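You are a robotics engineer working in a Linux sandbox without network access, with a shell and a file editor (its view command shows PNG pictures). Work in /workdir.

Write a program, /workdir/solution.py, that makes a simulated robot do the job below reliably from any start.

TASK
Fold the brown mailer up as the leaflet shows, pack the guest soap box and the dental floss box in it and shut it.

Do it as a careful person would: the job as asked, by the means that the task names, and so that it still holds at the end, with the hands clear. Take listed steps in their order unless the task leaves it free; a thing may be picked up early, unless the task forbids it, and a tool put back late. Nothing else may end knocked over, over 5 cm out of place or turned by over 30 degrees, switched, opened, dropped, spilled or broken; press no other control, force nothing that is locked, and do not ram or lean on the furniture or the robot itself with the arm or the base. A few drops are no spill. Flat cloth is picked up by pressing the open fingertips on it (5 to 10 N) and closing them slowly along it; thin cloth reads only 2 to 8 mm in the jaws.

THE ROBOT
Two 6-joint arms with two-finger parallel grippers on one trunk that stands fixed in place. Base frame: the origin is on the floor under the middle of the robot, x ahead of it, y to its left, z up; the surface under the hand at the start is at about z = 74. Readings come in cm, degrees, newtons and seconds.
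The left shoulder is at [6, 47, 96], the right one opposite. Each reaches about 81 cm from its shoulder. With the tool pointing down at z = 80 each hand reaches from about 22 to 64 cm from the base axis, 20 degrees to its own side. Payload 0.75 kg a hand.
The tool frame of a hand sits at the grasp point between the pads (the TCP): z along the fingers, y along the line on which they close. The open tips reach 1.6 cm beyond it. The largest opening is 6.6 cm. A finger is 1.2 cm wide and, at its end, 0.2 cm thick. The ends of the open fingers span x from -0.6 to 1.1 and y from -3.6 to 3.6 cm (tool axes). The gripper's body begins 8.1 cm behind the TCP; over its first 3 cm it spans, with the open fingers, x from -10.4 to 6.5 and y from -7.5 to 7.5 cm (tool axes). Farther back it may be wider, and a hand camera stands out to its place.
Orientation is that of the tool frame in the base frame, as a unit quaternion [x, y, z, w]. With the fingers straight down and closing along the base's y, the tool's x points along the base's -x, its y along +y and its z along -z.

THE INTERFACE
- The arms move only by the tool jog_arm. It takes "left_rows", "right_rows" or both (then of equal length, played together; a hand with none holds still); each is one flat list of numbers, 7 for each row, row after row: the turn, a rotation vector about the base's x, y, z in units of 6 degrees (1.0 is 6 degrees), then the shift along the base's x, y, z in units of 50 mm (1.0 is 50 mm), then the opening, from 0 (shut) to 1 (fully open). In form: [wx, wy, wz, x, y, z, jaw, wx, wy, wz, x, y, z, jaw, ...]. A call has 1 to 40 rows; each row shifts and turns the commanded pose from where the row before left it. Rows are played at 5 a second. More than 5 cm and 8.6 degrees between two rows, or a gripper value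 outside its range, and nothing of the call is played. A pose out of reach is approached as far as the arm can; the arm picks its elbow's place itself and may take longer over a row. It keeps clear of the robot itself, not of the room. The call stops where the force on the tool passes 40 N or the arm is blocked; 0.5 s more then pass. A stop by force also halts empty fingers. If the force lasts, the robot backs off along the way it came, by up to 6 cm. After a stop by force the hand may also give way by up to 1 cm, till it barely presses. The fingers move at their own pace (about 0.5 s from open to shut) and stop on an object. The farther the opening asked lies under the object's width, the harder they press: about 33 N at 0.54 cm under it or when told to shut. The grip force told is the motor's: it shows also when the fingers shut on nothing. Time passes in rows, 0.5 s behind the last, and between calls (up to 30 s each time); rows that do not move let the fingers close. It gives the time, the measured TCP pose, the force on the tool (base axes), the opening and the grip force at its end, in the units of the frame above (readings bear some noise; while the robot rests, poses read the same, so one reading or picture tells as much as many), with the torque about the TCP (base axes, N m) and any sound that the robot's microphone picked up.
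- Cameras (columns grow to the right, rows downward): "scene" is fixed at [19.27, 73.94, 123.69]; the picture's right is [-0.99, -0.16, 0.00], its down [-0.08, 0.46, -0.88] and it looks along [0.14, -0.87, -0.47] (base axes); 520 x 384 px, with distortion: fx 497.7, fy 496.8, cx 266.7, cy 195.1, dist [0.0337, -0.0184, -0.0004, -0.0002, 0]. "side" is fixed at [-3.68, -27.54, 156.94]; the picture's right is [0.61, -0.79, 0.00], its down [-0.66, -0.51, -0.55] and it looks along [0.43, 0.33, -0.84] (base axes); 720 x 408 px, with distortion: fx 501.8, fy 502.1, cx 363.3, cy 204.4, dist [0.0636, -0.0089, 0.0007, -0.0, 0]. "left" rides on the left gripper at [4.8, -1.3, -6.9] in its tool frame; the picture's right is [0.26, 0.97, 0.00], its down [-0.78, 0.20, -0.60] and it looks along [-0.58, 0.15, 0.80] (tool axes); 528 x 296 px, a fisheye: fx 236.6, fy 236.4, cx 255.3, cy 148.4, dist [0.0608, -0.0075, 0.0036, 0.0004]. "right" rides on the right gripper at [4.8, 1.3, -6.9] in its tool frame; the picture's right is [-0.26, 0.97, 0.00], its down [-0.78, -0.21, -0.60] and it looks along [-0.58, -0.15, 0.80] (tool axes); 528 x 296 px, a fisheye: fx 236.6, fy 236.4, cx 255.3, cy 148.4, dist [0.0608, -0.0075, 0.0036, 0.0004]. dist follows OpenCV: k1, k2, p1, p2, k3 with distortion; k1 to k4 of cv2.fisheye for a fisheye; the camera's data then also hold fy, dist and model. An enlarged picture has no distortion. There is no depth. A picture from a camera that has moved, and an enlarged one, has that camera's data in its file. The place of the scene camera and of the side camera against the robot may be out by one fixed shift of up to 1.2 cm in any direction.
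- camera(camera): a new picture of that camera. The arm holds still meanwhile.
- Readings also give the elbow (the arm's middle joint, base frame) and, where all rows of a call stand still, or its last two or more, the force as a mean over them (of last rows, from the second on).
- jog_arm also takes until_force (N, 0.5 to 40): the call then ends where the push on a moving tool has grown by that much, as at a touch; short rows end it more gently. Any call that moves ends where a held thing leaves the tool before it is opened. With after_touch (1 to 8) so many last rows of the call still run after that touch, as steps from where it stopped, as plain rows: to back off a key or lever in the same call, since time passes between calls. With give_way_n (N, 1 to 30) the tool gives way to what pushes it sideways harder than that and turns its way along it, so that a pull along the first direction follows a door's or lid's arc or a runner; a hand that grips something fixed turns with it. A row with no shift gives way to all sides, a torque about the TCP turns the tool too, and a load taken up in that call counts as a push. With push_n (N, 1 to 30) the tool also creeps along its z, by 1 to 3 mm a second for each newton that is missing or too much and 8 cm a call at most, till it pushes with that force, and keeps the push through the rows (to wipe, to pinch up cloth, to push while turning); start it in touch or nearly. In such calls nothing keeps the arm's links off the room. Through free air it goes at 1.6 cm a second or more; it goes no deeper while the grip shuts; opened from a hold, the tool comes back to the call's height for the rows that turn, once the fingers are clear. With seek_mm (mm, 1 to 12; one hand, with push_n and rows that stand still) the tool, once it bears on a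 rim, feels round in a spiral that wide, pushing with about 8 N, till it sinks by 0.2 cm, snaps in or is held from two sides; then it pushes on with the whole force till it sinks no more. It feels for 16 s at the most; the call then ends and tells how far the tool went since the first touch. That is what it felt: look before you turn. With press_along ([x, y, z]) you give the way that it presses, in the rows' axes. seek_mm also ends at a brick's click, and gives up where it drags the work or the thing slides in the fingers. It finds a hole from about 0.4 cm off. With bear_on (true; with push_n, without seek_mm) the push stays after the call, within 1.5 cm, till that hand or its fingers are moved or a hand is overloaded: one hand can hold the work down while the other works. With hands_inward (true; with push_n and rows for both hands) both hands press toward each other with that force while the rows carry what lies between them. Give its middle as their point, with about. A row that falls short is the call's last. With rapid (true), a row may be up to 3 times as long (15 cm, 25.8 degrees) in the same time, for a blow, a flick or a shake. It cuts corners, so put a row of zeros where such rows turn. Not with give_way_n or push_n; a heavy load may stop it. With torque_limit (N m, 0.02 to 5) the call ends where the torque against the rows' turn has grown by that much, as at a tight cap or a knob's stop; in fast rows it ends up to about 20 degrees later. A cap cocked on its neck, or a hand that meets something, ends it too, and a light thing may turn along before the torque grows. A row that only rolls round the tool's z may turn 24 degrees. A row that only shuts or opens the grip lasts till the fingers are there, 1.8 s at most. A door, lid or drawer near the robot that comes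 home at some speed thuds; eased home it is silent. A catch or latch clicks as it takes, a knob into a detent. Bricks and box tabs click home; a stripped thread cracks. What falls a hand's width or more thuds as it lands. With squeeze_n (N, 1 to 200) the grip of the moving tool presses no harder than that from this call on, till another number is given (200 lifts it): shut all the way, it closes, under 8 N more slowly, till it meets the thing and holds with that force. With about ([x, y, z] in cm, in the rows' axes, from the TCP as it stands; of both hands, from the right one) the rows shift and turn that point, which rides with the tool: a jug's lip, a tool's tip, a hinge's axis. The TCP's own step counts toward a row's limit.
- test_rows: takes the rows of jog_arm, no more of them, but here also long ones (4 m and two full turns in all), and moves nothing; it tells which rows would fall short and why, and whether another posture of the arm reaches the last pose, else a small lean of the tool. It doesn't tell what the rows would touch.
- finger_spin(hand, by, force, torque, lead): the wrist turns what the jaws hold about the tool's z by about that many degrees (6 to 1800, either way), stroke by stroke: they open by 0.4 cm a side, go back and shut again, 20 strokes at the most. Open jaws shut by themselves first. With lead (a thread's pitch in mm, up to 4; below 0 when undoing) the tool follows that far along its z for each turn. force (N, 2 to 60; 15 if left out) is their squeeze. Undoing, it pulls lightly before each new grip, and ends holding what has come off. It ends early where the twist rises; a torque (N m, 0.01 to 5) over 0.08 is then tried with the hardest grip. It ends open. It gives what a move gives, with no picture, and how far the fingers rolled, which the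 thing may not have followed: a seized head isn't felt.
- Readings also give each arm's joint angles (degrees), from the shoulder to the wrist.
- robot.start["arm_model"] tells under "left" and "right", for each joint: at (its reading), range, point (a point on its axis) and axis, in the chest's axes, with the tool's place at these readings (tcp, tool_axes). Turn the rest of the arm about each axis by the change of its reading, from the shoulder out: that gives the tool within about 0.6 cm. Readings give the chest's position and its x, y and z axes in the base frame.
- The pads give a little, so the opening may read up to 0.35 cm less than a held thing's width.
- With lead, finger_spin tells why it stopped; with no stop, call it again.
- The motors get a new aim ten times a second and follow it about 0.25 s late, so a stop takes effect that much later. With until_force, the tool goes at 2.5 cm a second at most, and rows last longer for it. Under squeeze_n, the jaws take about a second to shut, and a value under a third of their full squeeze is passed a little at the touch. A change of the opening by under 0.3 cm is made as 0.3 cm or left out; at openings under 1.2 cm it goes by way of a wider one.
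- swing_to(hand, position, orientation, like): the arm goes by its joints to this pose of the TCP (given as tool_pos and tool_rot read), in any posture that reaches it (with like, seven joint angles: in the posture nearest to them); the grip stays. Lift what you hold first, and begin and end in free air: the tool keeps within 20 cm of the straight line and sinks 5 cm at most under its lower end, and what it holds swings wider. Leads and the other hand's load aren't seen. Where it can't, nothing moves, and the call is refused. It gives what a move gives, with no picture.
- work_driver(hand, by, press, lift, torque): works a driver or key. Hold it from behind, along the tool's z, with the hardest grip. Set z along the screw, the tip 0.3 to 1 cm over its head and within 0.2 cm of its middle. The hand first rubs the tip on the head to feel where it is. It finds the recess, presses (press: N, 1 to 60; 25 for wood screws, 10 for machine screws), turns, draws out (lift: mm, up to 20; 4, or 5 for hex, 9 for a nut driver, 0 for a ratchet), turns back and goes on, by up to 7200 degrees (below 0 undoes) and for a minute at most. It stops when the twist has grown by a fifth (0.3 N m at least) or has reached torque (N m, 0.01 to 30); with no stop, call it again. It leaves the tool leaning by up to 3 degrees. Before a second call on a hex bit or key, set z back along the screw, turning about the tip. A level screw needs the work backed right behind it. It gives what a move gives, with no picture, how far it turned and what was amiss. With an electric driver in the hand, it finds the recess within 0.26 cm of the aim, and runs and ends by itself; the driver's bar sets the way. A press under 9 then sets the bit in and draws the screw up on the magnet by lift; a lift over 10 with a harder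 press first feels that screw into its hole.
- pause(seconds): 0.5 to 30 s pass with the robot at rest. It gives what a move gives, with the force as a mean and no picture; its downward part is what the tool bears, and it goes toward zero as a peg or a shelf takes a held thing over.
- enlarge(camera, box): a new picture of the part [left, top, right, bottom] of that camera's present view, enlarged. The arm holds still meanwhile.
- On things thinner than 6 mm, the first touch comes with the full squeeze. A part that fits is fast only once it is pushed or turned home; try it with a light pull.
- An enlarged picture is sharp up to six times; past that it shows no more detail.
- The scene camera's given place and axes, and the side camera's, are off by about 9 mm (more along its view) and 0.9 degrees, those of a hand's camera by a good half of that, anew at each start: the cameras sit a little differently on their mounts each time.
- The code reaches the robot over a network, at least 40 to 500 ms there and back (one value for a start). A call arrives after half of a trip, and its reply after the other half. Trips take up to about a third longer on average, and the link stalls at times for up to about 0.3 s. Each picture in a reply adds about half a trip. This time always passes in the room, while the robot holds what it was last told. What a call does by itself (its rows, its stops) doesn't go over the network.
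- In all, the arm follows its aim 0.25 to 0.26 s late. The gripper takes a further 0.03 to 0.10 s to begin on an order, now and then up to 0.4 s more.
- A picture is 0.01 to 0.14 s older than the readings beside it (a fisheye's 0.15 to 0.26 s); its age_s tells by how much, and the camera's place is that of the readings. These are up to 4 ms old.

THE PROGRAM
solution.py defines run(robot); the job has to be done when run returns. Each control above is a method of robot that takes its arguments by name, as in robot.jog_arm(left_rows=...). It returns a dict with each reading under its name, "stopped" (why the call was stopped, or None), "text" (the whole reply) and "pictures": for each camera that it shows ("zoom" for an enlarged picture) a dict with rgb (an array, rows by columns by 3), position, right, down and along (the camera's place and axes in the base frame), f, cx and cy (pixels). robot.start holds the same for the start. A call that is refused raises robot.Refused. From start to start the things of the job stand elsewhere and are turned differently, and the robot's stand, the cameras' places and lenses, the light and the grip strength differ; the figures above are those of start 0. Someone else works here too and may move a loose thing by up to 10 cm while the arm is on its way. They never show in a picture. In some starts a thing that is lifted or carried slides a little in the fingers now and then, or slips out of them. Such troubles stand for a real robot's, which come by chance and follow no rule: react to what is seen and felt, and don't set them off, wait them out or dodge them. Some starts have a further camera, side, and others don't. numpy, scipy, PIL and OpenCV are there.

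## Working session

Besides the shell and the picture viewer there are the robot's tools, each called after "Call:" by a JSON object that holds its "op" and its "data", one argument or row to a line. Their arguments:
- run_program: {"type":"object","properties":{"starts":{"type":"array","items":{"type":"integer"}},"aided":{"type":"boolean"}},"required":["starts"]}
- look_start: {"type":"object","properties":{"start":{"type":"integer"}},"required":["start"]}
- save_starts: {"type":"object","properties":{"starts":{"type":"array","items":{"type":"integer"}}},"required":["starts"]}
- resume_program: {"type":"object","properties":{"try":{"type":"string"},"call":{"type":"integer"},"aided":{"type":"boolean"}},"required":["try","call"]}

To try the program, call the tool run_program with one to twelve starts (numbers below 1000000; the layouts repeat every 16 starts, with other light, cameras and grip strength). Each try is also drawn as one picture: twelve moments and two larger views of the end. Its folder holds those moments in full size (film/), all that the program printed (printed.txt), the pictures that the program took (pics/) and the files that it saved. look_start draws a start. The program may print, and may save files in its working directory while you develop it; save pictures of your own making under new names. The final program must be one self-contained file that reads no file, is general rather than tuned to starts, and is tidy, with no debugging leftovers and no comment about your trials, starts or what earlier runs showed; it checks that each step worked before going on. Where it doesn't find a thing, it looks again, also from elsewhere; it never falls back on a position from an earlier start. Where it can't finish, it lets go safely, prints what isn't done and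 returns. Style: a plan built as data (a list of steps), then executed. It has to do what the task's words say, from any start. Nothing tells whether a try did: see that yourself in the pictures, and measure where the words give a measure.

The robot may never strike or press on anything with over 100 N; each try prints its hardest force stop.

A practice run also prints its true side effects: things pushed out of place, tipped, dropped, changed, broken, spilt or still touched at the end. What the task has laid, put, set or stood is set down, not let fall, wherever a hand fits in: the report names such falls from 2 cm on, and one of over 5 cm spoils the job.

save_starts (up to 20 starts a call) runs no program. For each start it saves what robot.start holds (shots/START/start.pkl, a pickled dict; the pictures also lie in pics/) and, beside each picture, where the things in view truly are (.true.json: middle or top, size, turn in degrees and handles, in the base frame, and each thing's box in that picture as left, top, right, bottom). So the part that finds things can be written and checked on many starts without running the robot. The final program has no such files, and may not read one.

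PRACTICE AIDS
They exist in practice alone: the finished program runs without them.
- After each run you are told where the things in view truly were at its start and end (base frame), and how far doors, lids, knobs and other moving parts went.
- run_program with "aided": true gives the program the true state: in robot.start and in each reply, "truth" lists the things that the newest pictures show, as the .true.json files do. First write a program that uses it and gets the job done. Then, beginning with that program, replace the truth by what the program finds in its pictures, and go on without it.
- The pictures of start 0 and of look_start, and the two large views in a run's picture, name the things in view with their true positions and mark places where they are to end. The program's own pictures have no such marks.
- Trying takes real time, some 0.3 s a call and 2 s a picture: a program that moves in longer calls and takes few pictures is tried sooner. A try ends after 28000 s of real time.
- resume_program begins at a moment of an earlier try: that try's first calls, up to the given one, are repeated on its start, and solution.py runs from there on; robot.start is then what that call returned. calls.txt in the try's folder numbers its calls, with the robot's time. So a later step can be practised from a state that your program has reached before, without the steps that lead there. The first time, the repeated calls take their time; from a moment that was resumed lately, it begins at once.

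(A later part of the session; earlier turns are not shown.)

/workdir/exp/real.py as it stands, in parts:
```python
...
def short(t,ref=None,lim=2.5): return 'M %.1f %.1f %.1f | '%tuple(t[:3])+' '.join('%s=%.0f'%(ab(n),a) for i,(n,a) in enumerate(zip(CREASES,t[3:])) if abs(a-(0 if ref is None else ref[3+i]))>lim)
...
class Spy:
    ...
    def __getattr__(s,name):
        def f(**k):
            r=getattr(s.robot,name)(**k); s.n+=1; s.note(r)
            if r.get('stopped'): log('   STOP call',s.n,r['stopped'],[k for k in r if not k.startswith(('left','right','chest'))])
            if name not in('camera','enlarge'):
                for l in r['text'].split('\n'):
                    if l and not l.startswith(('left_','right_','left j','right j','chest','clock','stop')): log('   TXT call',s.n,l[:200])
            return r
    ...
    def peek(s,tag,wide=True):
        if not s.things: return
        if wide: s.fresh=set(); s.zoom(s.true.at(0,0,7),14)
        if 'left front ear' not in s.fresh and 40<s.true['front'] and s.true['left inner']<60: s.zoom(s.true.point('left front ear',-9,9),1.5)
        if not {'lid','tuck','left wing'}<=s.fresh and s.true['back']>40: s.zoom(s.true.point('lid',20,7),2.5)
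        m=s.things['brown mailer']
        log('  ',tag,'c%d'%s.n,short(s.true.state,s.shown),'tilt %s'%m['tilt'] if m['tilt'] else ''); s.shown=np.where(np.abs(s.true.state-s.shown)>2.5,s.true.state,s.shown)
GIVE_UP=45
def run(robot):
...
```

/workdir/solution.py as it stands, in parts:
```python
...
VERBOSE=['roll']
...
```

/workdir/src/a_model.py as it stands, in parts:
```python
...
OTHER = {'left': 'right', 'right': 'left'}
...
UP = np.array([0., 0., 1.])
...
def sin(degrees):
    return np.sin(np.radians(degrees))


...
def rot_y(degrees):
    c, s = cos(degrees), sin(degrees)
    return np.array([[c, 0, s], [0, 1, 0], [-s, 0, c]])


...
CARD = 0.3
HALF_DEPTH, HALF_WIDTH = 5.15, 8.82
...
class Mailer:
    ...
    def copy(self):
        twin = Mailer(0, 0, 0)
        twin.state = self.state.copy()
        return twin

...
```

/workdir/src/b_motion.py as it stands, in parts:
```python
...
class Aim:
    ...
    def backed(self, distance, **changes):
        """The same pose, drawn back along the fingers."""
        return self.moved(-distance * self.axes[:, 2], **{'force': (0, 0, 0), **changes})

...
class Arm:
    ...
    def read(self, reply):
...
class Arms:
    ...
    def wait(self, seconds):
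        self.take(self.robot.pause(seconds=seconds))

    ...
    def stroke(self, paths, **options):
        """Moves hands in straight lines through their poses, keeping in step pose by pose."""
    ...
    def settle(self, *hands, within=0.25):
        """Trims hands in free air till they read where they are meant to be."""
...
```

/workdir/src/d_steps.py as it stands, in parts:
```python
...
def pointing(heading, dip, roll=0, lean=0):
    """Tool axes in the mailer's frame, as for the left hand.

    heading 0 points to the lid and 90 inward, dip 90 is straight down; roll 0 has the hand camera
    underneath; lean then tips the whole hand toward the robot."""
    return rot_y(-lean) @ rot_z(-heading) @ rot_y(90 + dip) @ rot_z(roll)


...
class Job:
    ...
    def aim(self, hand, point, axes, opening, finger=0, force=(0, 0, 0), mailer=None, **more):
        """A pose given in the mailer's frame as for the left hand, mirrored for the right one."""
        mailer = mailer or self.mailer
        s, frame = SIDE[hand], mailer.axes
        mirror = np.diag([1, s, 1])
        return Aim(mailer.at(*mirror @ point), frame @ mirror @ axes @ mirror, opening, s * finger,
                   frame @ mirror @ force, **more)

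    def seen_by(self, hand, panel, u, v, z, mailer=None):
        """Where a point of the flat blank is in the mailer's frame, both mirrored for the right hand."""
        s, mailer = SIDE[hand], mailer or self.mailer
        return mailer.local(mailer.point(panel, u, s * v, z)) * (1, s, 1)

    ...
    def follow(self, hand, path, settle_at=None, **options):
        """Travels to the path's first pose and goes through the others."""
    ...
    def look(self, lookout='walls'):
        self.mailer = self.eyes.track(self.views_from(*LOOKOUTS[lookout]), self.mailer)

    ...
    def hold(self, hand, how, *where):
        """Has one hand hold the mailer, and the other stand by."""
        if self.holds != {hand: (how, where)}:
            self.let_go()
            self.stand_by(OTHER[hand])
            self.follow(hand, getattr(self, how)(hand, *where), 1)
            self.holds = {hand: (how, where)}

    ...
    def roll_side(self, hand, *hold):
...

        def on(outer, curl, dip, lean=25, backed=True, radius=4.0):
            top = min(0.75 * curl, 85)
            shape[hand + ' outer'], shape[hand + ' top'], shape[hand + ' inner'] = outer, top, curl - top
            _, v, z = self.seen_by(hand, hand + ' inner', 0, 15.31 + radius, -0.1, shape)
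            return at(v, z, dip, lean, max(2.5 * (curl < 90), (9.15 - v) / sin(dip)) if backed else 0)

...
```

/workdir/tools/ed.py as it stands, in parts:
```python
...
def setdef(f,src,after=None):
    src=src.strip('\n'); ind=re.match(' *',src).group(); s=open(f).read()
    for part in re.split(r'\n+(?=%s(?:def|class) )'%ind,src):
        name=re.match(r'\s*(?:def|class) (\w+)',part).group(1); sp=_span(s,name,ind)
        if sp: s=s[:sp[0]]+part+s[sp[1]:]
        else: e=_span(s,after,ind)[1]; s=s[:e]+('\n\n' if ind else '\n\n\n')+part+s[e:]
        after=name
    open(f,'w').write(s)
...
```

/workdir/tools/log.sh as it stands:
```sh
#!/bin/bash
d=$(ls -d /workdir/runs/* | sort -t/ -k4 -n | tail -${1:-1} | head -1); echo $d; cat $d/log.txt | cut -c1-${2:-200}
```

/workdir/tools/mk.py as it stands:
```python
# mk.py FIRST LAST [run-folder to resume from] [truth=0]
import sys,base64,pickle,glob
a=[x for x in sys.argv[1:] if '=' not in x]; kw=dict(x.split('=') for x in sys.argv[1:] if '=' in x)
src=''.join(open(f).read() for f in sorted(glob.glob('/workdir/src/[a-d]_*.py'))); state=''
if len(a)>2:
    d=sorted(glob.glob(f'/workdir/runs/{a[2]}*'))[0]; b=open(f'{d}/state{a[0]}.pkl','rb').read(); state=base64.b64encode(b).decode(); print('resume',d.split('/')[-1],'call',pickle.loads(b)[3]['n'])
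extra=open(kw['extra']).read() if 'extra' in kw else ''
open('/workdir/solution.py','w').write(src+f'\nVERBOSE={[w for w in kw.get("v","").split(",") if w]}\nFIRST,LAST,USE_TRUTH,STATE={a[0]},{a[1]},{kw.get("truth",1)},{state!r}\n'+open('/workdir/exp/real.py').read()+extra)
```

Call:
{"op": "resume_program", "data": {
  "try": "044_start1",
  "call": 238,
  "aided": true
}}

```text
start 1: the program ran to its end; ended at 493 s after 46 calls; force stops 0; side effects: order box front is still touched; picture: runs/047_start1/film.png
truly, at the start (base frame, cm): brown mailer middle [32.8, 1.0, 74.1], turned -114.0 degrees; guest soap box middle [45.9, 35.8, 74.9], turned 141.0 degrees; brown mailer inside top [33.2, 0.8, 74.3], turned -114.0 degrees; dental floss box middle [29.4, -27.3, 74.8], turned 27.0 degrees; brown mailer left front ear middle [30.0, 14.0, 74.1], turned to -0.0 degrees (shut 90.0, open 0.0); brown mailer left outer wall middle [37.7, 11.7, 74.1], turned to -0.0 degrees (shut 90.0, open 0.0); brown mailer right wall top middle [26.6, -12.7, 74.1], turned to -0.0 degrees (shut 90.0, open 0.0); brown mailer left wall top middle [39.0, 14.6, 74.1], turned to -0.0 degrees (shut 90.0, open 0.0); brown mailer right inner wall middle [25.3, -15.5, 74.1], turned to -0.0 degrees (shut 90.0, open 0.0); brown mailer right outer wall middle [27.9, -9.7, 74.1], turned to -0.0 degrees (shut 90.0, open 0.0); brown mailer left inner wall middle [40.3, 17.5, 74.1], turned to -0.0 degrees (shut 90.0, open 0.0); brown mailer right front ear middle [21.1, -5.5, 74.1], turned to -0.0 degrees (shut 90.0, open 0.0); brown mailer right back ear middle [35.5, -12.1, 74.1], turned to 0.0 degrees (shut 90.0, open 0.0); brown mailer front wall middle [25.5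, 4.3, 74.1], turned to 0.0 degrees (shut 90.0, open 0.0); brown mailer left back ear middle [44.4, 7.5, 74.1], turned to 0.0 degrees (shut 90.0, open 0.0); brown mailer right lid wing middle [43.3, -14.6, 74.1], turned to 0.0 degrees (shut 90.0, open 0.0)
truly, at the end (base frame, cm): brown mailer middle [40.9, 0.0, 74.2], turned -90.0 degrees; guest soap box middle [45.9, 35.8, 74.9], turned 141.0 degrees; brown mailer inside top [41.3, 0.0, 74.3], turned -90.0 degrees; dental floss box middle [29.4, -27.3, 74.8], turned 27.0 degrees; brown mailer front wall middle [35.4, 0.0, 77.0], turned to 83.2 degrees (shut 90.0, open 0.0); brown mailer right front ear middle [37.6, -8.7, 77.2], turned to 85.5 degrees (shut 90.0, open 0.0); brown mailer left wall top middle [41.0, 8.5, 80.0], turned to 77.4 degrees (shut 90.0, open 0.0); brown mailer left lid wing middle [47.3, 9.7, 84.9], turned to 1.1 degrees (shut 90.0, open 0.0); brown mailer right back ear middle [44.1, -8.6, 77.2], turned to 87.4 degrees (shut 90.0, open 0.0); brown mailer left outer wall middle [41.0, 8.8, 77.1], turned to 89.6 degrees (shut 90.0, open 0.0); brown mailer left inner wall middle [41.0, 8.1, 77.3], turned to 101.7 degrees (shut 90.0, open 0.0); brown mailer right outer wall middle [40.8, -11.8, 74.4], turned to 5.3 degrees (shut 90.0, open 0.0); brown mailer left front ear middle [37.7, 8.5, 77.2], turned to 89.4 degrees (shut 90.0, open 0.0); brown mailer left back ear middle [44.2, 8.5, 77.2], turned to 89.4 degrees (shut 90.0, open 0.0); brown mailer back wall middle [46.4, -0.1, 77.0], turned to 83.3 degrees (shut 90.0, open 0.0); brown mailer right wall top middle [40.8, -15.0, 74.7], turned to 0.9 degrees (shut 90.0, open 0.0)
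truly, parts that move: brown mailer left front ear turns from 90 (shut) to 0 (open) degrees: -0 at the start, -0 to 90 on the way, 89.4 at the end; brown mailer left outer wall turns from 90 (shut) to 0 (open) degrees: -0 at the start, -0 to 90.4 on the way, 89.6 at the end; brown mailer right wall top turns from 90 (shut) to 0 (open) degrees: -0 at the start, -0 to 0.9 on the way, 0.9 at the end; brown mailer left wall top turns from 90 (shut) to 0 (open) degrees: -0 at the start, -0 to 87.4 on the way, 77.4 at the end; brown mailer right inner wall turns from 90 (shut) to 0 (open) degrees: -0 at the start, -0 to 1 on the way, 1 at the end; brown mailer right outer wall turns from 90 (shut) to 0 (open) degrees: -0 at the start, -0 to 5.3 on the way, 5.3 at the end; brown mailer left inner wall turns from 90 (shut) to 0 (open) degrees: -0 at the start, -0 to 105.6 on the way, 101.7 at the end; brown mailer right front ear turns from 90 (shut) to 0 (open) degrees: -0 at the start, -0 to 85.5 on the way, 85.5 at the end
```

```bash
cd /workdir && tools/log.sh 1 250 | grep -v "err M.*| $" | tail -n +9
```

```text
      l aim [-0.6 22.3  0.6] d [ 0.06 -0.06  0.13] F [-5.  2.  4.] 0.0
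      l aim [-0.6   4.92  3.64] d [-0.   -0.32  0.56] F [-5.  6.  2.] 4.21
      l aim [-0.6   5.65  2.51] d [ 0.1  -0.26  0.53] F [-4.  6.  4.] 3.4
   x c256 M 41.1 -0.2 -1.0 | lfe=90 lo=90 lt=87 li=58 
      l aim [-0.6   6.27  1.59] d [ 0.04 -0.3   0.41] F [ 2. -2.  5.] 2.94
   x c260 M 41.1 -0.2 -1.0 | li=70 
      l aim [-0.6   6.99  0.94] d [ 0.06 -0.5   0.79] F [-0. -3.  9.] 2.24
   x c264 M 41.1 -0.2 -1.0 | li=77 
   STOP call 266 stopped in row 2 (left hand): the held thing left the tool; the commanded pose is now the measured one ['stopped', 'text', 'clock', 'stopped in row 2 (left hand)', 'truth', 'pictures']
      l aim [-0.6   7.7   0.43] d [ 0.16 -0.39  0.79] F [-1.  2.  0.] 1.57
   x c268 M 41.1 -0.2 -1.0 | lt=70 li=106 
      l aim [-0.6  8.   0.1] d [ 0.39 -0.23  0.8 ] F [ 1.  0. 11.] 0.89
   x c272 M 41.2 -0.2 -1.0 | lt=77 
      l aim [-0.6   8.35  0.1 ] d [ 0.39 -0.54  0.77] F [-0.  2. 10.] 0.81
   x c276 M 41.2 -0.2 -1.0 | li=103 
clock: 485.1
left_tool_pos: [40.59, 9.38, 76.12]
left_tool_rot: [-0.004, 0.979, -0.005, 0.204]
left_wrist_force: [-0.5, 2.1, 10.1]
left_wrist_torque: [0.05, 0.07, -0.07]
left_grip_width: 0.81
left_gripper_force: 32.8
left_joint angles: [54.6, 40.6, 0.0, 92.4, -32.3, 37.0, 79.4]
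left_elbow: [19.91, 27.39, 114.9]
right_tool_pos: [34.85, -3.83, 78.84]
right_tool_rot: [0.696, -0.647, -0.163, -0.264]
right_wrist_force: [-1.4, -0.6, 0.8]
right_wrist_torque: [-0.06, -0.34, -0.08]
right_grip_width: 0.19
right_gripper_force: 33.5
right_joint angles: [50.0, 33.8, 0.0, 105.3, 63.8, 18.3, -101.9]
right_elbow: [19.91, -30.41, 117.6]
left joints allow a turn about the tool's z of: [250.0, -90.0]
chest position: [-0.01, -0.0, 95.99]
chest axes: [[1.0, 0.0, 0.0001], [0.0, 1.0, 0.0], [-0.0001, 0.0, 1.0]]
   wait c280 M 41.2 -0.2 -1.0 |  
      l aim [-0.6 12.  11. ] d [-0.04  0.2  -0.34] F [ 7. -6. -2.] 2.62
   end c284 M 40.9 0.0 0.0 |  
```

```bash
cd /workdir && export OMP_NUM_THREADS=1 && tools/e <<'EOF'
setdef(D,'''
    def clamp(self, hand):
        """Grips the front wall, stands it upright and presses it down."""
        shape = self.mailer.copy()

        def at(angle, opening, **more):
            shape['front'] = angle
            point = self.seen_by(hand, 'front', -HALF_DEPTH - 3.8, 2.6, CARD / 2, shape)
            return self.aim(hand, point, pointing(90, 54, 0, 90 - angle), opening, **more)

        now = self.mailer['front']
        return [at(now, 3).backed(6), at(now, 3), at(now, 0, rows=3), at(91, 0, force=-10 * UP, rows=3)]

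    def roll_side(self, hand):
        self.hold(OTHER[hand], 'clamp')
        self.look()
        shape = self.mailer.copy()

        def at(v, z, dip, lean, opening=0, **more):
            axes = pointing(90, dip, -90) @ rot_y(-lean)
            return self.aim(hand, (-0.6, v, z), axes, opening, -1, **{'pace': 0.8, **more})

        def on(outer, curl, dip, lean=25, backed=True):
            top = min(0.75 * curl, 85)
            shape[hand + ' outer'], shape[hand + ' top'], shape[hand + ' inner'] = outer, top, curl - top
            _, v, z = self.seen_by(hand, hand + ' inner', 0, 15.31 + 4.0, -0.1, shape)
            return at(v, z, dip, lean, max(2.5 * (curl < 90), (9.2 - v) / sin(dip)) if backed else 0)

        path = [at(24, 4, 48, 5), at(22.3, 0.6, 48, 5), at(20.6, 0.6, 48, 5), at(20.2, 1.8, 45, 5),
                at(19.6, 3.8, 40, 5), *(on(outer, outer / 8, dip, 5, False) for outer, dip in [(40, 40), (58, 48), (72, 62)]),
                on(86, 22, 74, 12), on(90, 45, 76, 20), on(90, 68, 76), on(90, 90, 76), on(90, 110, 80),
                on(90, 130, 86), on(90, 148, 90), on(90, 164, 90), at(8.1, 2.0, 90, 25, 0.8, rows=4),
                at(8.1, 0.6, 90, 25, 0.8, rows=4)]
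        self.follow(hand, path, 1)
        self.arms.wait(1)
        self.arms.stroke({hand: [at(8.1, 0.6, 90, 25, 1.3, rows=4)]})
        self.arms.wait(1)
        free = at(7.3, 2, 90, 25, 2.4, rows=3)
        self.arms.stroke({hand: [free, free.backed(6)]})
        self.arms.wait(1)
        over = at(8.4, 7.3, 90, 22, rows=3)
        self.arms.stroke({hand: [over]})
        self.arms.settle(hand)
        self.arms.stroke({hand: [at(8.4, 6.2, 90, 22, force=-12 * UP, rows=5)]})
        self.arms.wait(1)
        self.arms.stroke({hand: [over, at(12, 11, 80, 15, pace=3)]})
        for name in ('outer', 'top', 'inner'):
            self.mailer[f'{hand} {name}'] = 90
''')
sub(D,"('roll_side', 'left', 'clamp', 'front'), ('roll_side', 'right', 'clamp', 'front')","('roll_side', 'left'), ('roll_side', 'right')")
EOF
python3 tools/mk.py 16 17 044_start1 v=roll
```

```text
resume 044_start1 call 238
```

Call:
{"op": "resume_program", "data": {
  "try": "044_start1",
  "call": 238,
  "aided": true
}}

```text
start 1: the program ran to its end; ended at 508 s after 45 calls; force stops 0; side effects: order box front is still touched; order box left inner is still touched; picture: runs/048_start1/film.png
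truly, at the start (base frame, cm): brown mailer middle [32.8, 1.0, 74.1], turned -114.0 degrees; guest soap box middle [45.9, 35.8, 74.9], turned 141.0 degrees; brown mailer inside top [33.2, 0.8, 74.3], turned -114.0 degrees; dental floss box middle [29.4, -27.3, 74.8], turned 27.0 degrees; brown mailer left front ear middle [30.0, 14.0, 74.1], turned to -0.0 degrees (shut 90.0, open 0.0); brown mailer left outer wall middle [37.7, 11.7, 74.1], turned to -0.0 degrees (shut 90.0, open 0.0); brown mailer right wall top middle [26.6, -12.7, 74.1], turned to -0.0 degrees (shut 90.0, open 0.0); brown mailer left wall top middle [39.0, 14.6, 74.1], turned to -0.0 degrees (shut 90.0, open 0.0); brown mailer right inner wall middle [25.3, -15.5, 74.1], turned to -0.0 degrees (shut 90.0, open 0.0); brown mailer right outer wall middle [27.9, -9.7, 74.1], turned to -0.0 degrees (shut 90.0, open 0.0); brown mailer left inner wall middle [40.3, 17.5, 74.1], turned to -0.0 degrees (shut 90.0, open 0.0); brown mailer right front ear middle [21.1, -5.5, 74.1], turned to -0.0 degrees (shut 90.0, open 0.0); brown mailer right back ear middle [35.5, -12.1, 74.1], turned to 0.0 degrees (shut 90.0, open 0.0); brown mailer front wall middle [25.5, 4.3, 74.1], turned to 0.0 degrees (shut 90.0, open 0.0); brown mailer left back ear middle [44.4, 7.5, 74.1], turned to 0.0 degrees (shut 90.0, open 0.0); brown mailer right lid wing middle [43.3, -14.6, 74.1], turned to 0.0 degrees (shut 90.0, open 0.0)
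truly, at the end (base frame, cm): brown mailer middle [40.7, 0.0, 74.2], turned -90.0 degrees; guest soap box middle [45.9, 35.8, 74.9], turned 141.0 degrees; brown mailer inside top [41.1, 0.0, 74.3], turned -90.0 degrees; dental floss box middle [29.4, -27.3, 74.8], turned 27.0 degrees; brown mailer front wall middle [35.6, 0.0, 77.0], turned to 90.4 degrees (shut 90.0, open 0.0); brown mailer left front ear middle [37.8, 8.7, 76.9], turned to 85.8 degrees (shut 90.0, open 0.0); brown mailer left inner wall middle [40.7, 10.6, 79.9], turned to 72.4 degrees (shut 90.0, open 0.0); brown mailer left outer wall middle [40.7, 11.0, 76.1], turned to 42.9 degrees (shut 90.0, open 0.0); brown mailer left back ear middle [44.0, 8.6, 77.2], turned to 87.2 degrees (shut 90.0, open 0.0); brown mailer left wall top middle [40.8, 13.1, 78.5], turned to 40.4 degrees (shut 90.0, open 0.0); brown mailer back wall middle [46.2, 0.0, 77.0], turned to 82.1 degrees (shut 90.0, open 0.0); brown mailer right front ear middle [37.7, -8.7, 76.9], turned to 85.5 degrees (shut 90.0, open 0.0); brown mailer lid middle [47.3, 0.0, 84.8], turned to 0.1 degrees (shut 90.0, open 0.0); brown mailer right lid wing middle [47.3, -9.9, 84.9], turned to 0.2 degrees (shut 90.0, open 0.0); brown mailer left lid wing middle [47.3, 9.8, 84.9], turned to 1.1 degrees (shut 90.0, open 0.0); brown mailer right back ear middle [43.9, -8.6, 77.2], turned to 87.4 degrees (shut 90.0, open 0.0)
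truly, parts that move: brown mailer left front ear turns from 90 (shut) to 0 (open) degrees: -0 at the start, -0 to 89.8 on the way, 85.8 at the end; brown mailer left outer wall turns from 90 (shut) to 0 (open) degrees: -0 at the start, -0 to 90.3 on the way, 42.9 at the end; brown mailer right wall top turns from 90 (shut) to 0 (open) degrees: -0 at the start, -0 to 0.9 on the way, 0.9 at the end; brown mailer left wall top turns from 90 (shut) to 0 (open) degrees: -0 at the start, -0 to 68.4 on the way, 40.4 at the end; brown mailer right inner wall turns from 90 (shut) to 0 (open) degrees: -0 at the start, -0 to 1 on the way, 1 at the end; brown mailer right outer wall turns from 90 (shut) to 0 (open) degrees: -0 at the start, -0 to 5.3 on the way, 5.3 at the end; brown mailer left inner wall turns from 90 (shut) to 0 (open) degrees: -0 at the start, -0 to 111.6 on the way, 72.4 at the end; brown mailer right front ear turns from 90 (shut) to 0 (open) degrees: -0 at the start, -0 to 85.5 on the way, 85.5 at the end
```

```bash
cd /workdir && tools/log.sh 1 250 | grep -v "err M.*| $" | tail -n +6
```

```text
   look c248 M 40.7 0.0 0.0 | front=91 back=81 lbe=89 lfe=85 lo=6 rbe=87 rfe=86 ro=5 
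      err M -0.0 0.2 -0.5 | li=9
      l aim [-0.6 22.3  0.6] d [ 0.05 -0.07  0.07] F [-4.  2.  3.] 0.0
      l aim [-0.6  8.1  0.6] d [ 0.33 -0.29  1.35] F [-6.  6. 18.] 0.89
   wait c255 M 40.8 -0.2 -1.0 | lfe=90 lo=90 lt=68 li=112 
      l aim [-0.6  8.1  0.6] d [ 0.31 -0.51  1.07] F [  7. -10.   1.] 1.3
   wait c259 M 40.8 -0.2 -1.0 |  
      l aim [-3.14  7.3   7.44] d [-0.06  0.1   0.  ] F [ 5. -8. -4.] 2.38
   wait c263 M 40.8 -0.2 -1.0 | lo=60 lt=39 li=66 
      l aim [-0.6  8.4  7.3] d [-0.2   0.    0.24] F [-5.  6.  1.] 0.0
      l aim [-0.6  8.4  7.3] d [-0.06 -0.17  0.18] F [-4.  4.  3.] 0.0
      l aim [-0.6  8.4  7.3] d [ 0.11 -0.07  0.09] F [ 0. -2.  3.] 0.0
      l aim [-0.6  8.4  6.2] d [-0.09  0.    0.2 ] F [-0. -2. 21.] 0.0
   wait c270 M 40.8 -0.2 -1.0 | lbe=96 lo=51 lt=44 li=76 
      l aim [-0.6 12.  11. ] d [ 0.09  0.28 -0.24] F [ 7. -7. -3.] 0.0
17 ('roll_side', 'right') t=495 call 272
      r aim [-4.93 -6.1  10.8 ] d [-0.01 -0.19  0.01] F [ 6.  7. -4.] 2.97
      l aim [-5.06  2.6   3.95] d [-0.19 -0.13  0.27] F [-5.  5.  4.] 3.0
      l aim [-5.06  2.6   3.95] d [ 0.01 -0.24  0.12] F [-3.  2.  3.] 3.0
      l aim [-5.06  2.6   3.95] d [-0.08  0.13 -0.13] F [ 0. -2.  2.] 3.0
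      l aim [-5.08  2.6   3.95] d [-0.09  0.21 -0.12] F [ 3. -3.  5.] 0.19
   look c283 M 40.7 0.0 0.0 | lbe=87 lfe=86 lo=43 lt=40 li=72 
guess M 40.7 0.2 -0.5 | front=91 back=81 lbe=89 lfe=85 lo=90 lt=90 li=90 rbe=87 rfe=86 ro=5
  File "solution.py", line 1140, in track
    if spy.things and np.abs(guess.state-spy.true.state)[3:].max()>GIVE_UP: log('guess',short(guess.state)); raise Failed('not as expected')
<run_path>.Failed: not as expected
```

```bash
cd /workdir && export OMP_NUM_THREADS=1 && sed -n 248,256p runs/048_start1/calls.txt && tools/e <<'EOF'
sub('exp/real.py',"if l and not l.startswith(('left_','right_','left j','right j','chest','clock','stop'))","if l and not re.match(r'(left|right)(_tool|_wrist|_grip|_joint|_elbow| joints)|chest|clock|stop',l)")
sub('exp/real.py',",[k for k in r if not k.startswith(('left','right','chest'))])",")")
sub(D,"""on(90, 164, 90), at(8.1, 2.0, 90, 25, 0.8, rows=4),
                at(8.1, 0.6, 90, 25, 0.8, rows=4)]
        self.follow(hand, path, 1)
        self.arms.wait(1)
        self.arms.stroke({hand: [at(8.1, 0.6, 90, 25, 1.3, rows=4)]})
        self.arms.wait(1)
""","""on(90, 160, 90)]
        self.follow(hand, path, 1)
        self.arms.wait(2)
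        self.arms.stroke({hand: [at(8.2, 2.2, 90, 25, 0.6, rows=4)]})
        self.arms.wait(1)
        for _ in range(2):
            self.arms.stroke({hand: [at(7.8, 2.2, 90, 25, 1.5, rows=3), at(7.8, 2.8, 90, 25, 1.5, rows=3)]})
            self.arms.wait(1)
            self.arms.stroke({hand: [at(8.5, 2.4, 90, 25, 0), at(8.5, 2.4, 90, 25, 0, rows=8)]}, squeeze_n=6)
            self.arms.wait(1)
            self.arms.stroke({hand: [at(8.5, 0.5, 90, 25, 0, rows=8)]})
            self.arms.wait(1)
""")
EOF
python3 tools/mk.py 16 16 044_start1 v=roll
```

```text
248 459.8 s camera
249 462.9 s jog_arm
250 464.5 s jog_arm
251 473.1 s jog_arm
252 476.5 s jog_arm
253 478.0 s pause
254 478.1 s enlarge
255 478.2 s enlarge
256 479.6 s jog_arm
resume 044_start1 call 238
```

Call:
{"op": "resume_program", "data": {
  "try": "044_start1",
  "call": 238,
  "aided": true
}}

```text
start 1: the program ran to its end; ended at 518 s after 59 calls; force stops 0; side effects: order box front is still touched; picture: runs/049_start1/film.png
truly, at the start (base frame, cm): brown mailer middle [32.8, 1.0, 74.1], turned -114.0 degrees; guest soap box middle [45.9, 35.8, 74.9], turned 141.0 degrees; brown mailer inside top [33.2, 0.8, 74.3], turned -114.0 degrees; dental floss box middle [29.4, -27.3, 74.8], turned 27.0 degrees; brown mailer left front ear middle [30.0, 14.0, 74.1], turned to -0.0 degrees (shut 90.0, open 0.0); brown mailer left outer wall middle [37.7, 11.7, 74.1], turned to -0.0 degrees (shut 90.0, open 0.0); brown mailer right wall top middle [26.6, -12.7, 74.1], turned to -0.0 degrees (shut 90.0, open 0.0); brown mailer left wall top middle [39.0, 14.6, 74.1], turned to -0.0 degrees (shut 90.0, open 0.0); brown mailer right inner wall middle [25.3, -15.5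, 74.1], turned to -0.0 degrees (shut 90.0, open 0.0); brown mailer right outer wall middle [27.9, -9.7, 74.1], turned to -0.0 degrees (shut 90.0, open 0.0); brown mailer left inner wall middle [40.3, 17.5, 74.1], turned to -0.0 degrees (shut 90.0, open 0.0); brown mailer right front ear middle [21.1, -5.5, 74.1], turned to -0.0 degrees (shut 90.0, open 0.0); brown mailer right back ear middle [35.5, -12.1, 74.1], turned to 0.0 degrees (shut 90.0, open 0.0); brown mailer front wall middle [25.5, 4.3, 74.1], turned to 0.0 degrees (shut 90.0, open 0.0); brown mailer left back ear middle [44.4, 7.5, 74.1], turned to 0.0 degrees (shut 90.0, open 0.0); brown mailer right lid wing middle [43.3, -14.6, 74.1], turned to 0.0 degrees (shut 90.0, open 0.0)
truly, at the end (base frame, cm): brown mailer middle [41.1, -0.5, 74.1], turned -92.0 degrees; guest soap box middle [45.9, 35.8, 74.9], turned 141.0 degrees; brown mailer inside top [41.5, -0.5, 74.3], turned -92.0 degrees; dental floss box middle [29.4, -27.3, 74.8], turned 27.0 degrees; brown mailer front wall middle [36.1, -0.3, 77.0], turned to 91.4 degrees (shut 90.0, open 0.0); brown mailer right front ear middle [38.0, -9.1, 76.9], turned to 85.5 degrees (shut 90.0, open 0.0); brown mailer left inner wall middle [41.4, 9.7, 80.3], turned to 65.3 degrees (shut 90.0, open 0.0); brown mailer left wall top middle [41.5, 12.3, 78.8], turned to 43.0 degrees (shut 90.0, open 0.0); brown mailer left lid wing middle [47.8, 9.1, 84.9], turned to 1.1 degrees (shut 90.0, open 0.0); brown mailer right back ear middle [44.1, -9.2, 77.2], turned to 87.4 degrees (shut 90.0, open 0.0); brown mailer left outer wall middle [41.5, 10.3, 76.3], turned to 47.2 degrees (shut 90.0, open 0.0); brown mailer left front ear middle [38.6, 8.2, 76.9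], turned to 87.2 degrees (shut 90.0, open 0.0); brown mailer right outer wall middle [40.8, -12.2, 74.4], turned to 5.3 degrees (shut 90.0, open 0.0); brown mailer left back ear middle [44.7, 8.1, 77.2], turned to 84.5 degrees (shut 90.0, open 0.0); brown mailer back wall middle [46.6, -0.6, 77.0], turned to 83.1 degrees (shut 90.0, open 0.0); brown mailer lid middle [47.6, -0.7, 84.9], turned to 0.1 degrees (shut 90.0, open 0.0)
truly, parts that move: brown mailer left front ear turns from 90 (shut) to 0 (open) degrees: -0 at the start, -0 to 89.9 on the way, 87.2 at the end; brown mailer left outer wall turns from 90 (shut) to 0 (open) degrees: -0 at the start, -0 to 90.4 on the way, 47.2 at the end; brown mailer right wall top turns from 90 (shut) to 0 (open) degrees: -0 at the start, -0 to 0.9 on the way, 0.9 at the end; brown mailer left wall top turns from 90 (shut) to 0 (open) degrees: -0 at the start, -0 to 77 on the way, 43 at the end; brown mailer right inner wall turns from 90 (shut) to 0 (open) degrees: -0 at the start, -0 to 1 on the way, 1 at the end; brown mailer right outer wall turns from 90 (shut) to 0 (open) degrees: -0 at the start, -0 to 5.3 on the way, 5.3 at the end; brown mailer left inner wall turns from 90 (shut) to 0 (open) degrees: -0 at the start, -0 to 110.5 on the way, 65.3 at the end; brown mailer right front ear turns from 90 (shut) to 0 (open) degrees: -0 at the start, -0 to 85.5 on the way, 85.5 at the end
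```

```bash
cd /workdir && tools/log.sh 1 250 | grep -v "err M.*| $" | tail -n +8
```

```text
   TXT call 246 left_mean force: [0.71, 0.01, -5.38]
   TXT call 246 right_mean force: [-3.44, -2.95, 12.19]
   look c248 M 40.8 -0.1 0.0 | front=91 back=81 lbe=89 lfe=85 lo=6 rbe=87 rfe=86 ro=5 
      err M -0.1 0.2 -0.7 | li=9
      l aim [-0.6 22.3  0.6] d [ 0.07 -0.06  0.1 ] F [-5.  2.  4.] 0.0
      l aim [-0.6   6.54  2.35] d [-0.01 -0.36  0.49] F [ 1. -3.  4.] 2.7
   TXT call 253 left_mean force: [1.16, -2.47, 4.2]
   TXT call 253 right_mean force: [-3.5, -3.74, 12.78]
   wait c255 M 40.8 -0.2 -1.0 | lfe=89 lo=89 lt=77 li=79 
      l aim [-0.6  8.2  2.2] d [ 0.15 -0.35  0.47] F [  6. -11.   0.] 0.84
   TXT call 257 left_mean force: [6.08, -9.24, 0.1]
   TXT call 257 right_mean force: [-3.01, -3.67, 13.35]
   wait c259 M 40.9 -0.3 -1.0 | lt=70 li=110 
      l aim [-0.6  7.8  2.8] d [-0.25 -0.12 -0.06] F [ 4. -7. -6.] 1.59
   TXT call 261 left_mean force: [4.66, -7.41, -6.32]
   TXT call 261 right_mean force: [-2.54, -2.78, 12.96]
   wait c263 M 40.9 -0.3 -1.0 |  
   TXT call 264 left_mean force: [-5.95, 6.49, 5.69]
   TXT call 264 right_mean force: [-2.35, -2.59, 11.92]
      l aim [-0.6  8.5  2.4] d [-0.29 -0.63  0.35] F [-7.  8.  6.] 0.84
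   TXT call 265 left_mean force: [-6.08, 6.89, 5.75]
   TXT call 265 right_mean force: [-2.06, -2.55, 11.86]
   wait c267 M 40.9 -0.2 -1.0 |  
      l aim [-0.6  8.5  0.5] d [ 0.37 -0.88  1.72] F [-10.  10.  22.] 0.89
   TXT call 269 left_mean force: [-9.14, 10.98, 21.07]
   TXT call 269 right_mean force: [-2.28, -4.01, 14.48]
   wait c271 M 41.1 -0.5 -2.0 |  
      l aim [-0.6  7.8  2.8] d [-0.34 -0.08 -0.16] F [ 4. -6. -6.] 1.62
   TXT call 273 left_mean force: [3.71, -6.86, -6.75]
   TXT call 273 right_mean force: [-1.91, -2.73, 12.54]
   wait c275 M 41.0 -0.4 -1.0 |  
   TXT call 276 left_mean force: [-8.76, 10.05, 7.87]
   TXT call 276 right_mean force: [-1.15, -2.27, 12.34]
      l aim [-0.6  8.5  2.4] d [-0.42 -0.7   0.29] F [-9. 10.  8.] 0.84
   TXT call 277 left_mean force: [-8.36, 9.66, 7.26]
   TXT call 277 right_mean force: [-1.44, -2.62, 11.69]
   wait c279 M 40.9 -0.3 -1.0 |  
      l aim [-0.6  8.5  0.5] d [ 0.36 -1.06  1.83] F [-8. 10. 22.] 0.89
   TXT call 281 left_mean force: [-7.86, 8.73, 21.49]
   TXT call 281 right_mean force: [-1.34, -3.58, 14.32]
   wait c283 M 41.3 -0.6 -3.0 | lt=72 li=108 
      l aim [-3.14  7.3   7.44] d [-0.14  0.05  0.02] F [ 6. -7. -5.] 2.43
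   TXT call 285 left_mean force: [5.38, -8.42, -4.11]
   TXT call 285 right_mean force: [-1.48, -2.85, 11.8]
   wait c287 M 41.1 -0.5 -2.0 | lo=53 lt=44 li=66 
      l aim [-0.6  8.4  7.3] d [-0.17  0.01  0.22] F [-4.  7.  2.] 0.0
      l aim [-0.6  8.4  7.3] d [-0.07 -0.11 -0.  ] F [-5.  7.  2.] 0.0
      l aim [-0.6  8.4  6.2] d [-0.14 -0.09  0.2 ] F [-2. -0. 20.] 0.0
   TXT call 291 left_mean force: [-1.29, -0.45, 19.1]
   TXT call 291 right_mean force: [-0.9, -1.97, 12.67]
   wait c293 M 41.1 -0.5 -2.0 | lo=50 lt=47 li=73 
      l aim [-0.6 12.  11. ] d [ 0.03  0.18 -0.21] F [ 7. -6. -3.] 0.0
   TXT call 295 left_mean force: [7.14, -6.98, -2.69]
   TXT call 295 right_mean force: [-1.7, -3.46, 12.56]
   end c297 M 41.1 -0.5 -2.0 | lbe=84 lo=47 lt=43 li=65 
```

```bash
cd /workdir && export OMP_NUM_THREADS=1 && tools/e <<'EOF'
sub('exp/real.py',"_elbow| joints","_elbow|_mean| joints")
s=open(D).read(); a=s.index("on(90, 148, 90), on(90, 160, 90)]"); b=s.index("        free = at(7.3, 2, 90")
open(D,'w').write(s[:a]+"""on(90, 148, 90, radius=4.3), on(90, 160, 90, radius=4.8)]
        self.follow(hand, path, 1)
        self.arms.wait(1)
        self.arms.stroke({hand: [on(90, 170, 90, radius=5.2), on(90, 178, 90, radius=5.6)]})
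        self.arms.wait(1)
        self.arms.stroke({hand: [at(8.2, 0.1, 90, 25, 0.95, rows=3)]})
        self.arms.wait(1)
"""+s[b:])
sub(D,"def on(outer, curl, dip, lean=25, backed=True):","def on(outer, curl, dip, lean=25, backed=True, radius=4.0):")
sub(D,"15.31 + 4.0, -0.1","15.31 + radius, -0.1")
EOF
python3 tools/mk.py 16 16 044_start1 v=roll
```

```text
resume 044_start1 call 238
```

Call:
{"op": "resume_program", "data": {
  "try": "044_start1",
  "call": 238,
  "aided": true
}}

```text
start 1: the program ran to its end; ended at 497 s after 40 calls; force stops 0; side effects: order box front is still touched; picture: runs/050_start1/film.png
truly, at the start (base frame, cm): brown mailer middle [32.8, 1.0, 74.1], turned -114.0 degrees; guest soap box middle [45.9, 35.8, 74.9], turned 141.0 degrees; brown mailer inside top [33.2, 0.8, 74.3], turned -114.0 degrees; dental floss box middle [29.4, -27.3, 74.8], turned 27.0 degrees; brown mailer left front ear middle [30.0, 14.0, 74.1], turned to -0.0 degrees (shut 90.0, open 0.0); brown mailer left outer wall middle [37.7, 11.7, 74.1], turned to -0.0 degrees (shut 90.0, open 0.0); brown mailer right wall top middle [26.6, -12.7, 74.1], turned to -0.0 degrees (shut 90.0, open 0.0); brown mailer left wall top middle [39.0, 14.6, 74.1], turned to -0.0 degrees (shut 90.0, open 0.0); brown mailer right inner wall middle [25.3, -15.5, 74.1], turned to -0.0 degrees (shut 90.0, open 0.0); brown mailer right outer wall middle [27.9, -9.7, 74.1], turned to -0.0 degrees (shut 90.0, open 0.0); brown mailer left inner wall middle [40.3, 17.5, 74.1], turned to -0.0 degrees (shut 90.0, open 0.0); brown mailer right front ear middle [21.1, -5.5, 74.1], turned to -0.0 degrees (shut 90.0, open 0.0); brown mailer right back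 ear middle [35.5, -12.1, 74.1], turned to 0.0 degrees (shut 90.0, open 0.0); brown mailer front wall middle [25.5, 4.3, 74.1], turned to 0.0 degrees (shut 90.0, open 0.0); brown mailer left back ear middle [44.4, 7.5, 74.1], turned to 0.0 degrees (shut 90.0, open 0.0); brown mailer right lid wing middle [43.3, -14.6, 74.1], turned to 0.0 degrees (shut 90.0, open 0.0)
truly, at the end (base frame, cm): brown mailer middle [40.8, -0.1, 74.1], turned -91.0 degrees; guest soap box middle [45.9, 35.8, 74.9], turned 141.0 degrees; brown mailer inside top [41.2, -0.1, 74.3], turned -91.0 degrees; dental floss box middle [29.4, -27.3, 74.8], turned 27.0 degrees; brown mailer front wall middle [35.7, -0.1, 77.0], turned to 91.3 degrees (shut 90.0, open 0.0); brown mailer left inner wall middle [40.9, 10.2, 80.5], turned to 62.3 degrees (shut 90.0, open 0.0); brown mailer right front ear middle [37.9, -8.8, 76.9], turned to 85.5 degrees (shut 90.0, open 0.0); brown mailer left wall top middle [40.9, 12.6, 78.8], turned to 41.0 degrees (shut 90.0, open 0.0); brown mailer left lid wing middle [47.5, 9.6, 84.9], turned to 1.1 degrees (shut 90.0, open 0.0); brown mailer right back ear middle [44.0, -8.7, 77.2], turned to 87.4 degrees (shut 90.0, open 0.0); brown mailer left outer wall middle [40.9, 10.7, 76.3], turned to 47.7 degrees (shut 90.0, open 0.0); brown mailer left front ear middle [38.1, 8.5, 76.9], turned to 87.1 degrees (shut 90.0, open 0.0); brown mailer left back ear middle [44.2, 8.4, 77.2], turned to 88.2 degrees (shut 90.0, open 0.0); brown mailer right outer wall middle [40.7, -11.9, 74.4], turned to 5.3 degrees (shut 90.0, open 0.0); brown mailer back wall middle [46.4, -0.2, 77.0], turned to 82.1 degrees (shut 90.0, open 0.0); brown mailer lid middle [47.4, -0.2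, 84.8], turned to 0.0 degrees (shut 90.0, open 0.0)
truly, parts that move: brown mailer left front ear turns from 90 (shut) to 0 (open) degrees: -0 at the start, -0 to 89.9 on the way, 87.1 at the end; brown mailer left outer wall turns from 90 (shut) to 0 (open) degrees: -0 at the start, -0 to 90.4 on the way, 47.7 at the end; brown mailer right wall top turns from 90 (shut) to 0 (open) degrees: -0 at the start, -0 to 0.9 on the way, 0.9 at the end; brown mailer left wall top turns from 90 (shut) to 0 (open) degrees: -0 at the start, -0 to 76.3 on the way, 41 at the end; brown mailer right inner wall turns from 90 (shut) to 0 (open) degrees: -0 at the start, -0 to 1 on the way, 1 at the end; brown mailer right outer wall turns from 90 (shut) to 0 (open) degrees: -0 at the start, -0 to 5.3 on the way, 5.3 at the end; brown mailer left inner wall turns from 90 (shut) to 0 (open) degrees: -0 at the start, -0 to 110.3 on the way, 62.3 at the end; brown mailer right front ear turns from 90 (shut) to 0 (open) degrees: -0 at the start, -0 to 85.5 on the way, 85.5 at the end
```

```bash
cd /workdir && tools/log.sh 1 250 | grep -v "err M.*| $" | tail -n +9
```

```text
      l aim [-0.6   6.27  1.59] d [-0.04 -0.27  0.47] F [ 1. -3.  4.] 2.92
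   wait c255 M 40.8 -0.1 0.0 | lfe=89 lo=88 lt=76 li=81 
      l aim [-0.6   7.7   0.43] d [ 0.31 -0.56  1.19] F [ 0. -2. 16.] 1.59
   wait c259 M 40.9 -0.2 -1.0 | lt=73 li=99 
      l aim [-0.6  8.2  0.1] d [ 0.42 -0.49  1.46] F [-4.  6. 18.] 1.03
   wait c263 M 40.9 -0.2 -1.0 | lt=69 li=110 
      l aim [-3.14  7.3   7.44] d [-0.16  0.16 -0.01] F [ 6. -7. -4.] 2.38
   wait c267 M 40.8 -0.1 -1.0 | lo=58 lt=43 li=64 
      l aim [-0.6  8.4  7.3] d [-0.22 -0.08  0.2 ] F [-6.  7.  1.] 0.0
      l aim [-0.6  8.4  7.3] d [ 0.02 -0.14  0.22] F [-2.  3.  2.] 0.0
      l aim [-0.6  8.4  7.3] d [ 0.14 -0.05  0.12] F [-4.  5.  2.] 0.0
      l aim [-0.6  8.4  6.2] d [-0.03  0.03  0.24] F [ 0. -2. 21.] 0.0
   wait c274 M 40.8 -0.1 -1.0 | lbe=96 lo=51 lt=47 li=73 
      l aim [-0.6 12.  11. ] d [ 0.15  0.24 -0.22] F [ 8. -7. -2.] 0.0
   end c278 M 40.8 -0.1 -1.0 | lbe=88 lo=48 lt=41 li=62 
```

```bash
cd /workdir && export OMP_NUM_THREADS=1 && tools/e <<'EOF'
sub(D,"at(91, 0, force","at(86, 0, force")
sub(D,"""        self.arms.stroke({hand: [at(8.2, 0.1, 90, 25, 0.95, rows=3)]})
        self.arms.wait(1)
""","""        self.arms.stroke({hand: [at(8.2, 0.4, 90, 25, 0.95, rows=3)]})
        self.arms.wait(1)
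        self.arms.stroke({hand: [at(8.4, 0.4, 90, 25, 0.5, rows=3)]})
        self.arms.wait(1)
""")
sub('exp/real.py',"short(s.true.state,s.shown),","short(s.true.state,s.shown,LIM),")
sub('exp/real.py',"-s.shown)>2.5","-s.shown)>LIM")
sub('exp/real.py',"GIVE_UP=45","GIVE_UP=45; LIM=0.7 if 'fine' in VERBOSE else 2.5")
EOF
python3 tools/mk.py 16 17 044_start1 v=roll,fine
```

```text
resume 044_start1 call 238
```

Call:
{"op": "resume_program", "data": {
  "try": "044_start1",
  "call": 238,
  "aided": true
}}

```text
start 1: the program ran to its end; ended at 551 s after 83 calls; force stops 0; side effects: order box front is still touched; picture: runs/051_start1/film.png
truly, at the start (base frame, cm): brown mailer middle [32.8, 1.0, 74.1], turned -114.0 degrees; guest soap box middle [45.9, 35.8, 74.9], turned 141.0 degrees; brown mailer inside top [33.2, 0.8, 74.3], turned -114.0 degrees; dental floss box middle [29.4, -27.3, 74.8], turned 27.0 degrees; brown mailer left front ear middle [30.0, 14.0, 74.1], turned to -0.0 degrees (shut 90.0, open 0.0); brown mailer left outer wall middle [37.7, 11.7, 74.1], turned to -0.0 degrees (shut 90.0, open 0.0); brown mailer right wall top middle [26.6, -12.7, 74.1], turned to -0.0 degrees (shut 90.0, open 0.0); brown mailer left wall top middle [39.0, 14.6, 74.1], turned to -0.0 degrees (shut 90.0, open 0.0); brown mailer right inner wall middle [25.3, -15.5, 74.1], turned to -0.0 degrees (shut 90.0, open 0.0); brown mailer right outer wall middle [27.9, -9.7, 74.1], turned to -0.0 degrees (shut 90.0, open 0.0); brown mailer left inner wall middle [40.3, 17.5, 74.1], turned to -0.0 degrees (shut 90.0, open 0.0); brown mailer right front ear middle [21.1, -5.5, 74.1], turned to -0.0 degrees (shut 90.0, open 0.0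); brown mailer right back ear middle [35.5, -12.1, 74.1], turned to 0.0 degrees (shut 90.0, open 0.0); brown mailer front wall middle [25.5, 4.3, 74.1], turned to 0.0 degrees (shut 90.0, open 0.0); brown mailer left back ear middle [44.4, 7.5, 74.1], turned to 0.0 degrees (shut 90.0, open 0.0); brown mailer right lid wing middle [43.3, -14.6, 74.1], turned to 0.0 degrees (shut 90.0, open 0.0)
truly, at the end (base frame, cm): brown mailer middle [40.6, 0.1, 74.3], turned -90.0 degrees; guest soap box middle [45.9, 35.8, 74.9], turned 141.0 degrees; brown mailer inside top [40.9, 0.1, 74.5], turned -90.0 degrees; dental floss box middle [29.4, -27.3, 74.8], turned 27.0 degrees; brown mailer front wall middle [35.2, 0.1, 77.0], turned to 88.8 degrees (shut 90.0, open 0.0); brown mailer right lid wing middle [45.4, -9.7, 85.3], turned to 0.2 degrees (shut 90.0, open 0.0); brown mailer left front ear middle [37.5, 8.6, 77.0], turned to 89.4 degrees (shut 90.0, open 0.0); brown mailer left inner wall middle [40.4, 8.3, 77.3], turned to 85.2 degrees (shut 90.0, open 0.0); brown mailer left wall top middle [40.3, 8.6, 80.1], turned to 94.1 degrees (shut 90.0, open 0.0); brown mailer right wall top middle [40.4, -8.4, 80.1], turned to 89.0 degrees (shut 90.0, open 0.0); brown mailer left outer wall middle [40.4, 9.0, 77.2], turned to 89.5 degrees (shut 90.0, open 0.0); brown mailer right outer wall middle [40.5, -8.7, 77.2], turned to 89.5 degrees (shut 90.0, open 0.0); brown mailer left back ear middle [43.3, 8.6, 77.2], turned to 89.4 degrees (shut 90.0, open 0.0); brown mailer right inner wall middle [40.5, -8.0, 77.3], turned to 90.3 degrees (shut 90.0, open 0.0); brown mailer right front ear middle [37.6, -8.4, 77.0], turned to 89.4 degrees (shut 90.0, open 0.0); brown mailer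 right back ear middle [43.4, -8.4, 77.2], turned to 89.4 degrees (shut 90.0, open 0.0)
truly, parts that move: brown mailer left front ear turns from 90 (shut) to 0 (open) degrees: -0 at the start, -0 to 90 on the way, 89.4 at the end; brown mailer left outer wall turns from 90 (shut) to 0 (open) degrees: -0 at the start, -0 to 90.4 on the way, 89.5 at the end; brown mailer right wall top turns from 90 (shut) to 0 (open) degrees: -0 at the start, -0 to 99.2 on the way, 89 at the end; brown mailer left wall top turns from 90 (shut) to 0 (open) degrees: -0 at the start, -0 to 94.3 on the way, 94.1 at the end; brown mailer right inner wall turns from 90 (shut) to 0 (open) degrees: -0 at the start, -0 to 99.4 on the way, 90.3 at the end; brown mailer right outer wall turns from 90 (shut) to 0 (open) degrees: -0 at the start, -0 to 90.4 on the way, 89.5 at the end; brown mailer left inner wall turns from 90 (shut) to 0 (open) degrees: -0 at the start, -0 to 107.8 on the way, 85.2 at the end; brown mailer right front ear turns from 90 (shut) to 0 (open) degrees: -0 at the start, -0 to 90 on the way, 89.4 at the end
```

```bash
cd /workdir && tools/log.sh 1 250 | grep -v "err M.*| $" | grep -v " 7.3\] \| 3.95\]" | tail -n +7
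```

```text
      err M -0.1 0.2 -0.2 | li=9
      l aim [-0.6 22.3  0.6] d [ 0.03 -0.09  0.04] F [-5.  2.  4.] 0.0
      l aim [-0.6   6.27  1.59] d [-0.04 -0.29  0.46] F [ 1. -3.  4.] 2.94
   wait c255 M 40.8 -0.2 0.0 | back=83 lfe=89 lo=88 lt=82 li=76 
   STOP call 256 stopped in row 4 (left hand): the held thing left the tool; the commanded pose is now the measured one
      l aim [-0.6   7.7   0.43] d [ 0.14 -0.32  0.88] F [-2.  2.  0.] 1.62
   wait c259 M 40.8 -0.1 0.0 | lo=90 lt=70 li=105 
      l aim [-0.6  8.2  0.4] d [ 0.26 -0.36  0.62] F [ 2. -5.  1.] 1.32
   wait c263 M 40.7 0.0 0.0 | lt=72 li=108 
      l aim [-0.6  8.4  0.4] d [ 0.15 -0.3   0.58] F [-2.  4.  2.] 0.84
   wait c267 M 40.7 0.0 0.0 | lt=73 
      l aim [-3.14  7.3   7.44] d [-0.03  0.16 -0.43] F [ 4. -7. -4.] 2.35
   wait c271 M 40.6 0.1 1.0 | li=106 
   TXT call 273 heard: click
      l aim [-0.6  8.4  6.2] d [-0.17 -0.04  0.23] F [-3.  0. 22.] 0.0
   wait c276 M 40.6 0.1 1.0 | front=86 back=87 lbe=90 lo=90 lt=94 li=86 
      l aim [-0.6 12.  11. ] d [-0.02  0.22 -0.33] F [ 6. -7. -2.] 0.0
17 ('roll_side', 'right') t=498 call 278
      r aim [-5.71 -6.03 10.78] d [ 0.07 -0.16 -0.34] F [ 6.  6. -5.] 3.05
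      l aim [-5.45  2.6   3.94] d [-0.16  0.01 -0.17] F [-4.  4.  4.] 3.0
      l aim [-5.42  2.6   3.94] d [-0.09 -0.1  -0.2 ] F [-4.  2. 12.] 0.19
   look c287 M 40.6 0.0 0.0 | front=88 back=89 lbe=89 lo=90 tilt 3
      err M -0.1 0.1 -0.3 | lfe=-11 lt=-7
      r aim [ -0.6 -22.3   0.6] d [-0.04 -0.04 -0.24] F [-4. -2.  5.] 0.0
      r aim [-0.6  -6.27  1.59] d [-0.08  0.25 -0.01] F [0. 2. 4.] 2.94
   wait c294 M 40.7 0.2 1.0 | rbe=90 rfe=90 ro=90 rt=99 ri=60 tilt 1
   STOP call 295 stopped in row 4 (right hand): the held thing left the tool; the commanded pose is now the measured one
   TXT call 295 heard: click
      r aim [-0.6  -7.7   0.43] d [ 0.56 -0.04  0.37] F [2. 4. 1.] 1.54
   wait c298 M 40.8 0.3 1.0 | rt=81 ri=99 tilt 2
      r aim [-0.6 -8.2  0.4] d [0.25 0.32 0.36] F [ 5.  8. -1.] 0.97
   wait c302 M 40.6 0.1 0.0 |  tilt 1
      r aim [-0.6 -8.4  0.4] d [0.24 0.43 0.35] F [2. 3. 3.] 0.84
   wait c306 M 40.5 0.1 0.0 |  tilt 1
      r aim [-3.14 -7.3   7.44] d [-0.14 -0.25 -0.52] F [ 4.  8. -6.] 2.35
   wait c310 M 40.5 0.1 0.0 | front=89 lid=5 ri=98 tilt 2
      r aim [-0.6 -8.4  6.2] d [ 0.05 -0.    0.23] F [ 0.  2. 19.] 0.0
   wait c317 M 40.5 0.1 0.0 | front=88 rt=89 ri=90 
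      r aim [ -0.6 -12.   11. ] d [ 0.38 -0.21  0.05] F [ 7.  8. -3.] 0.0
   end c321 M 40.6 0.1 0.0 | front=89 back=90 lid=4 tilt 2
```

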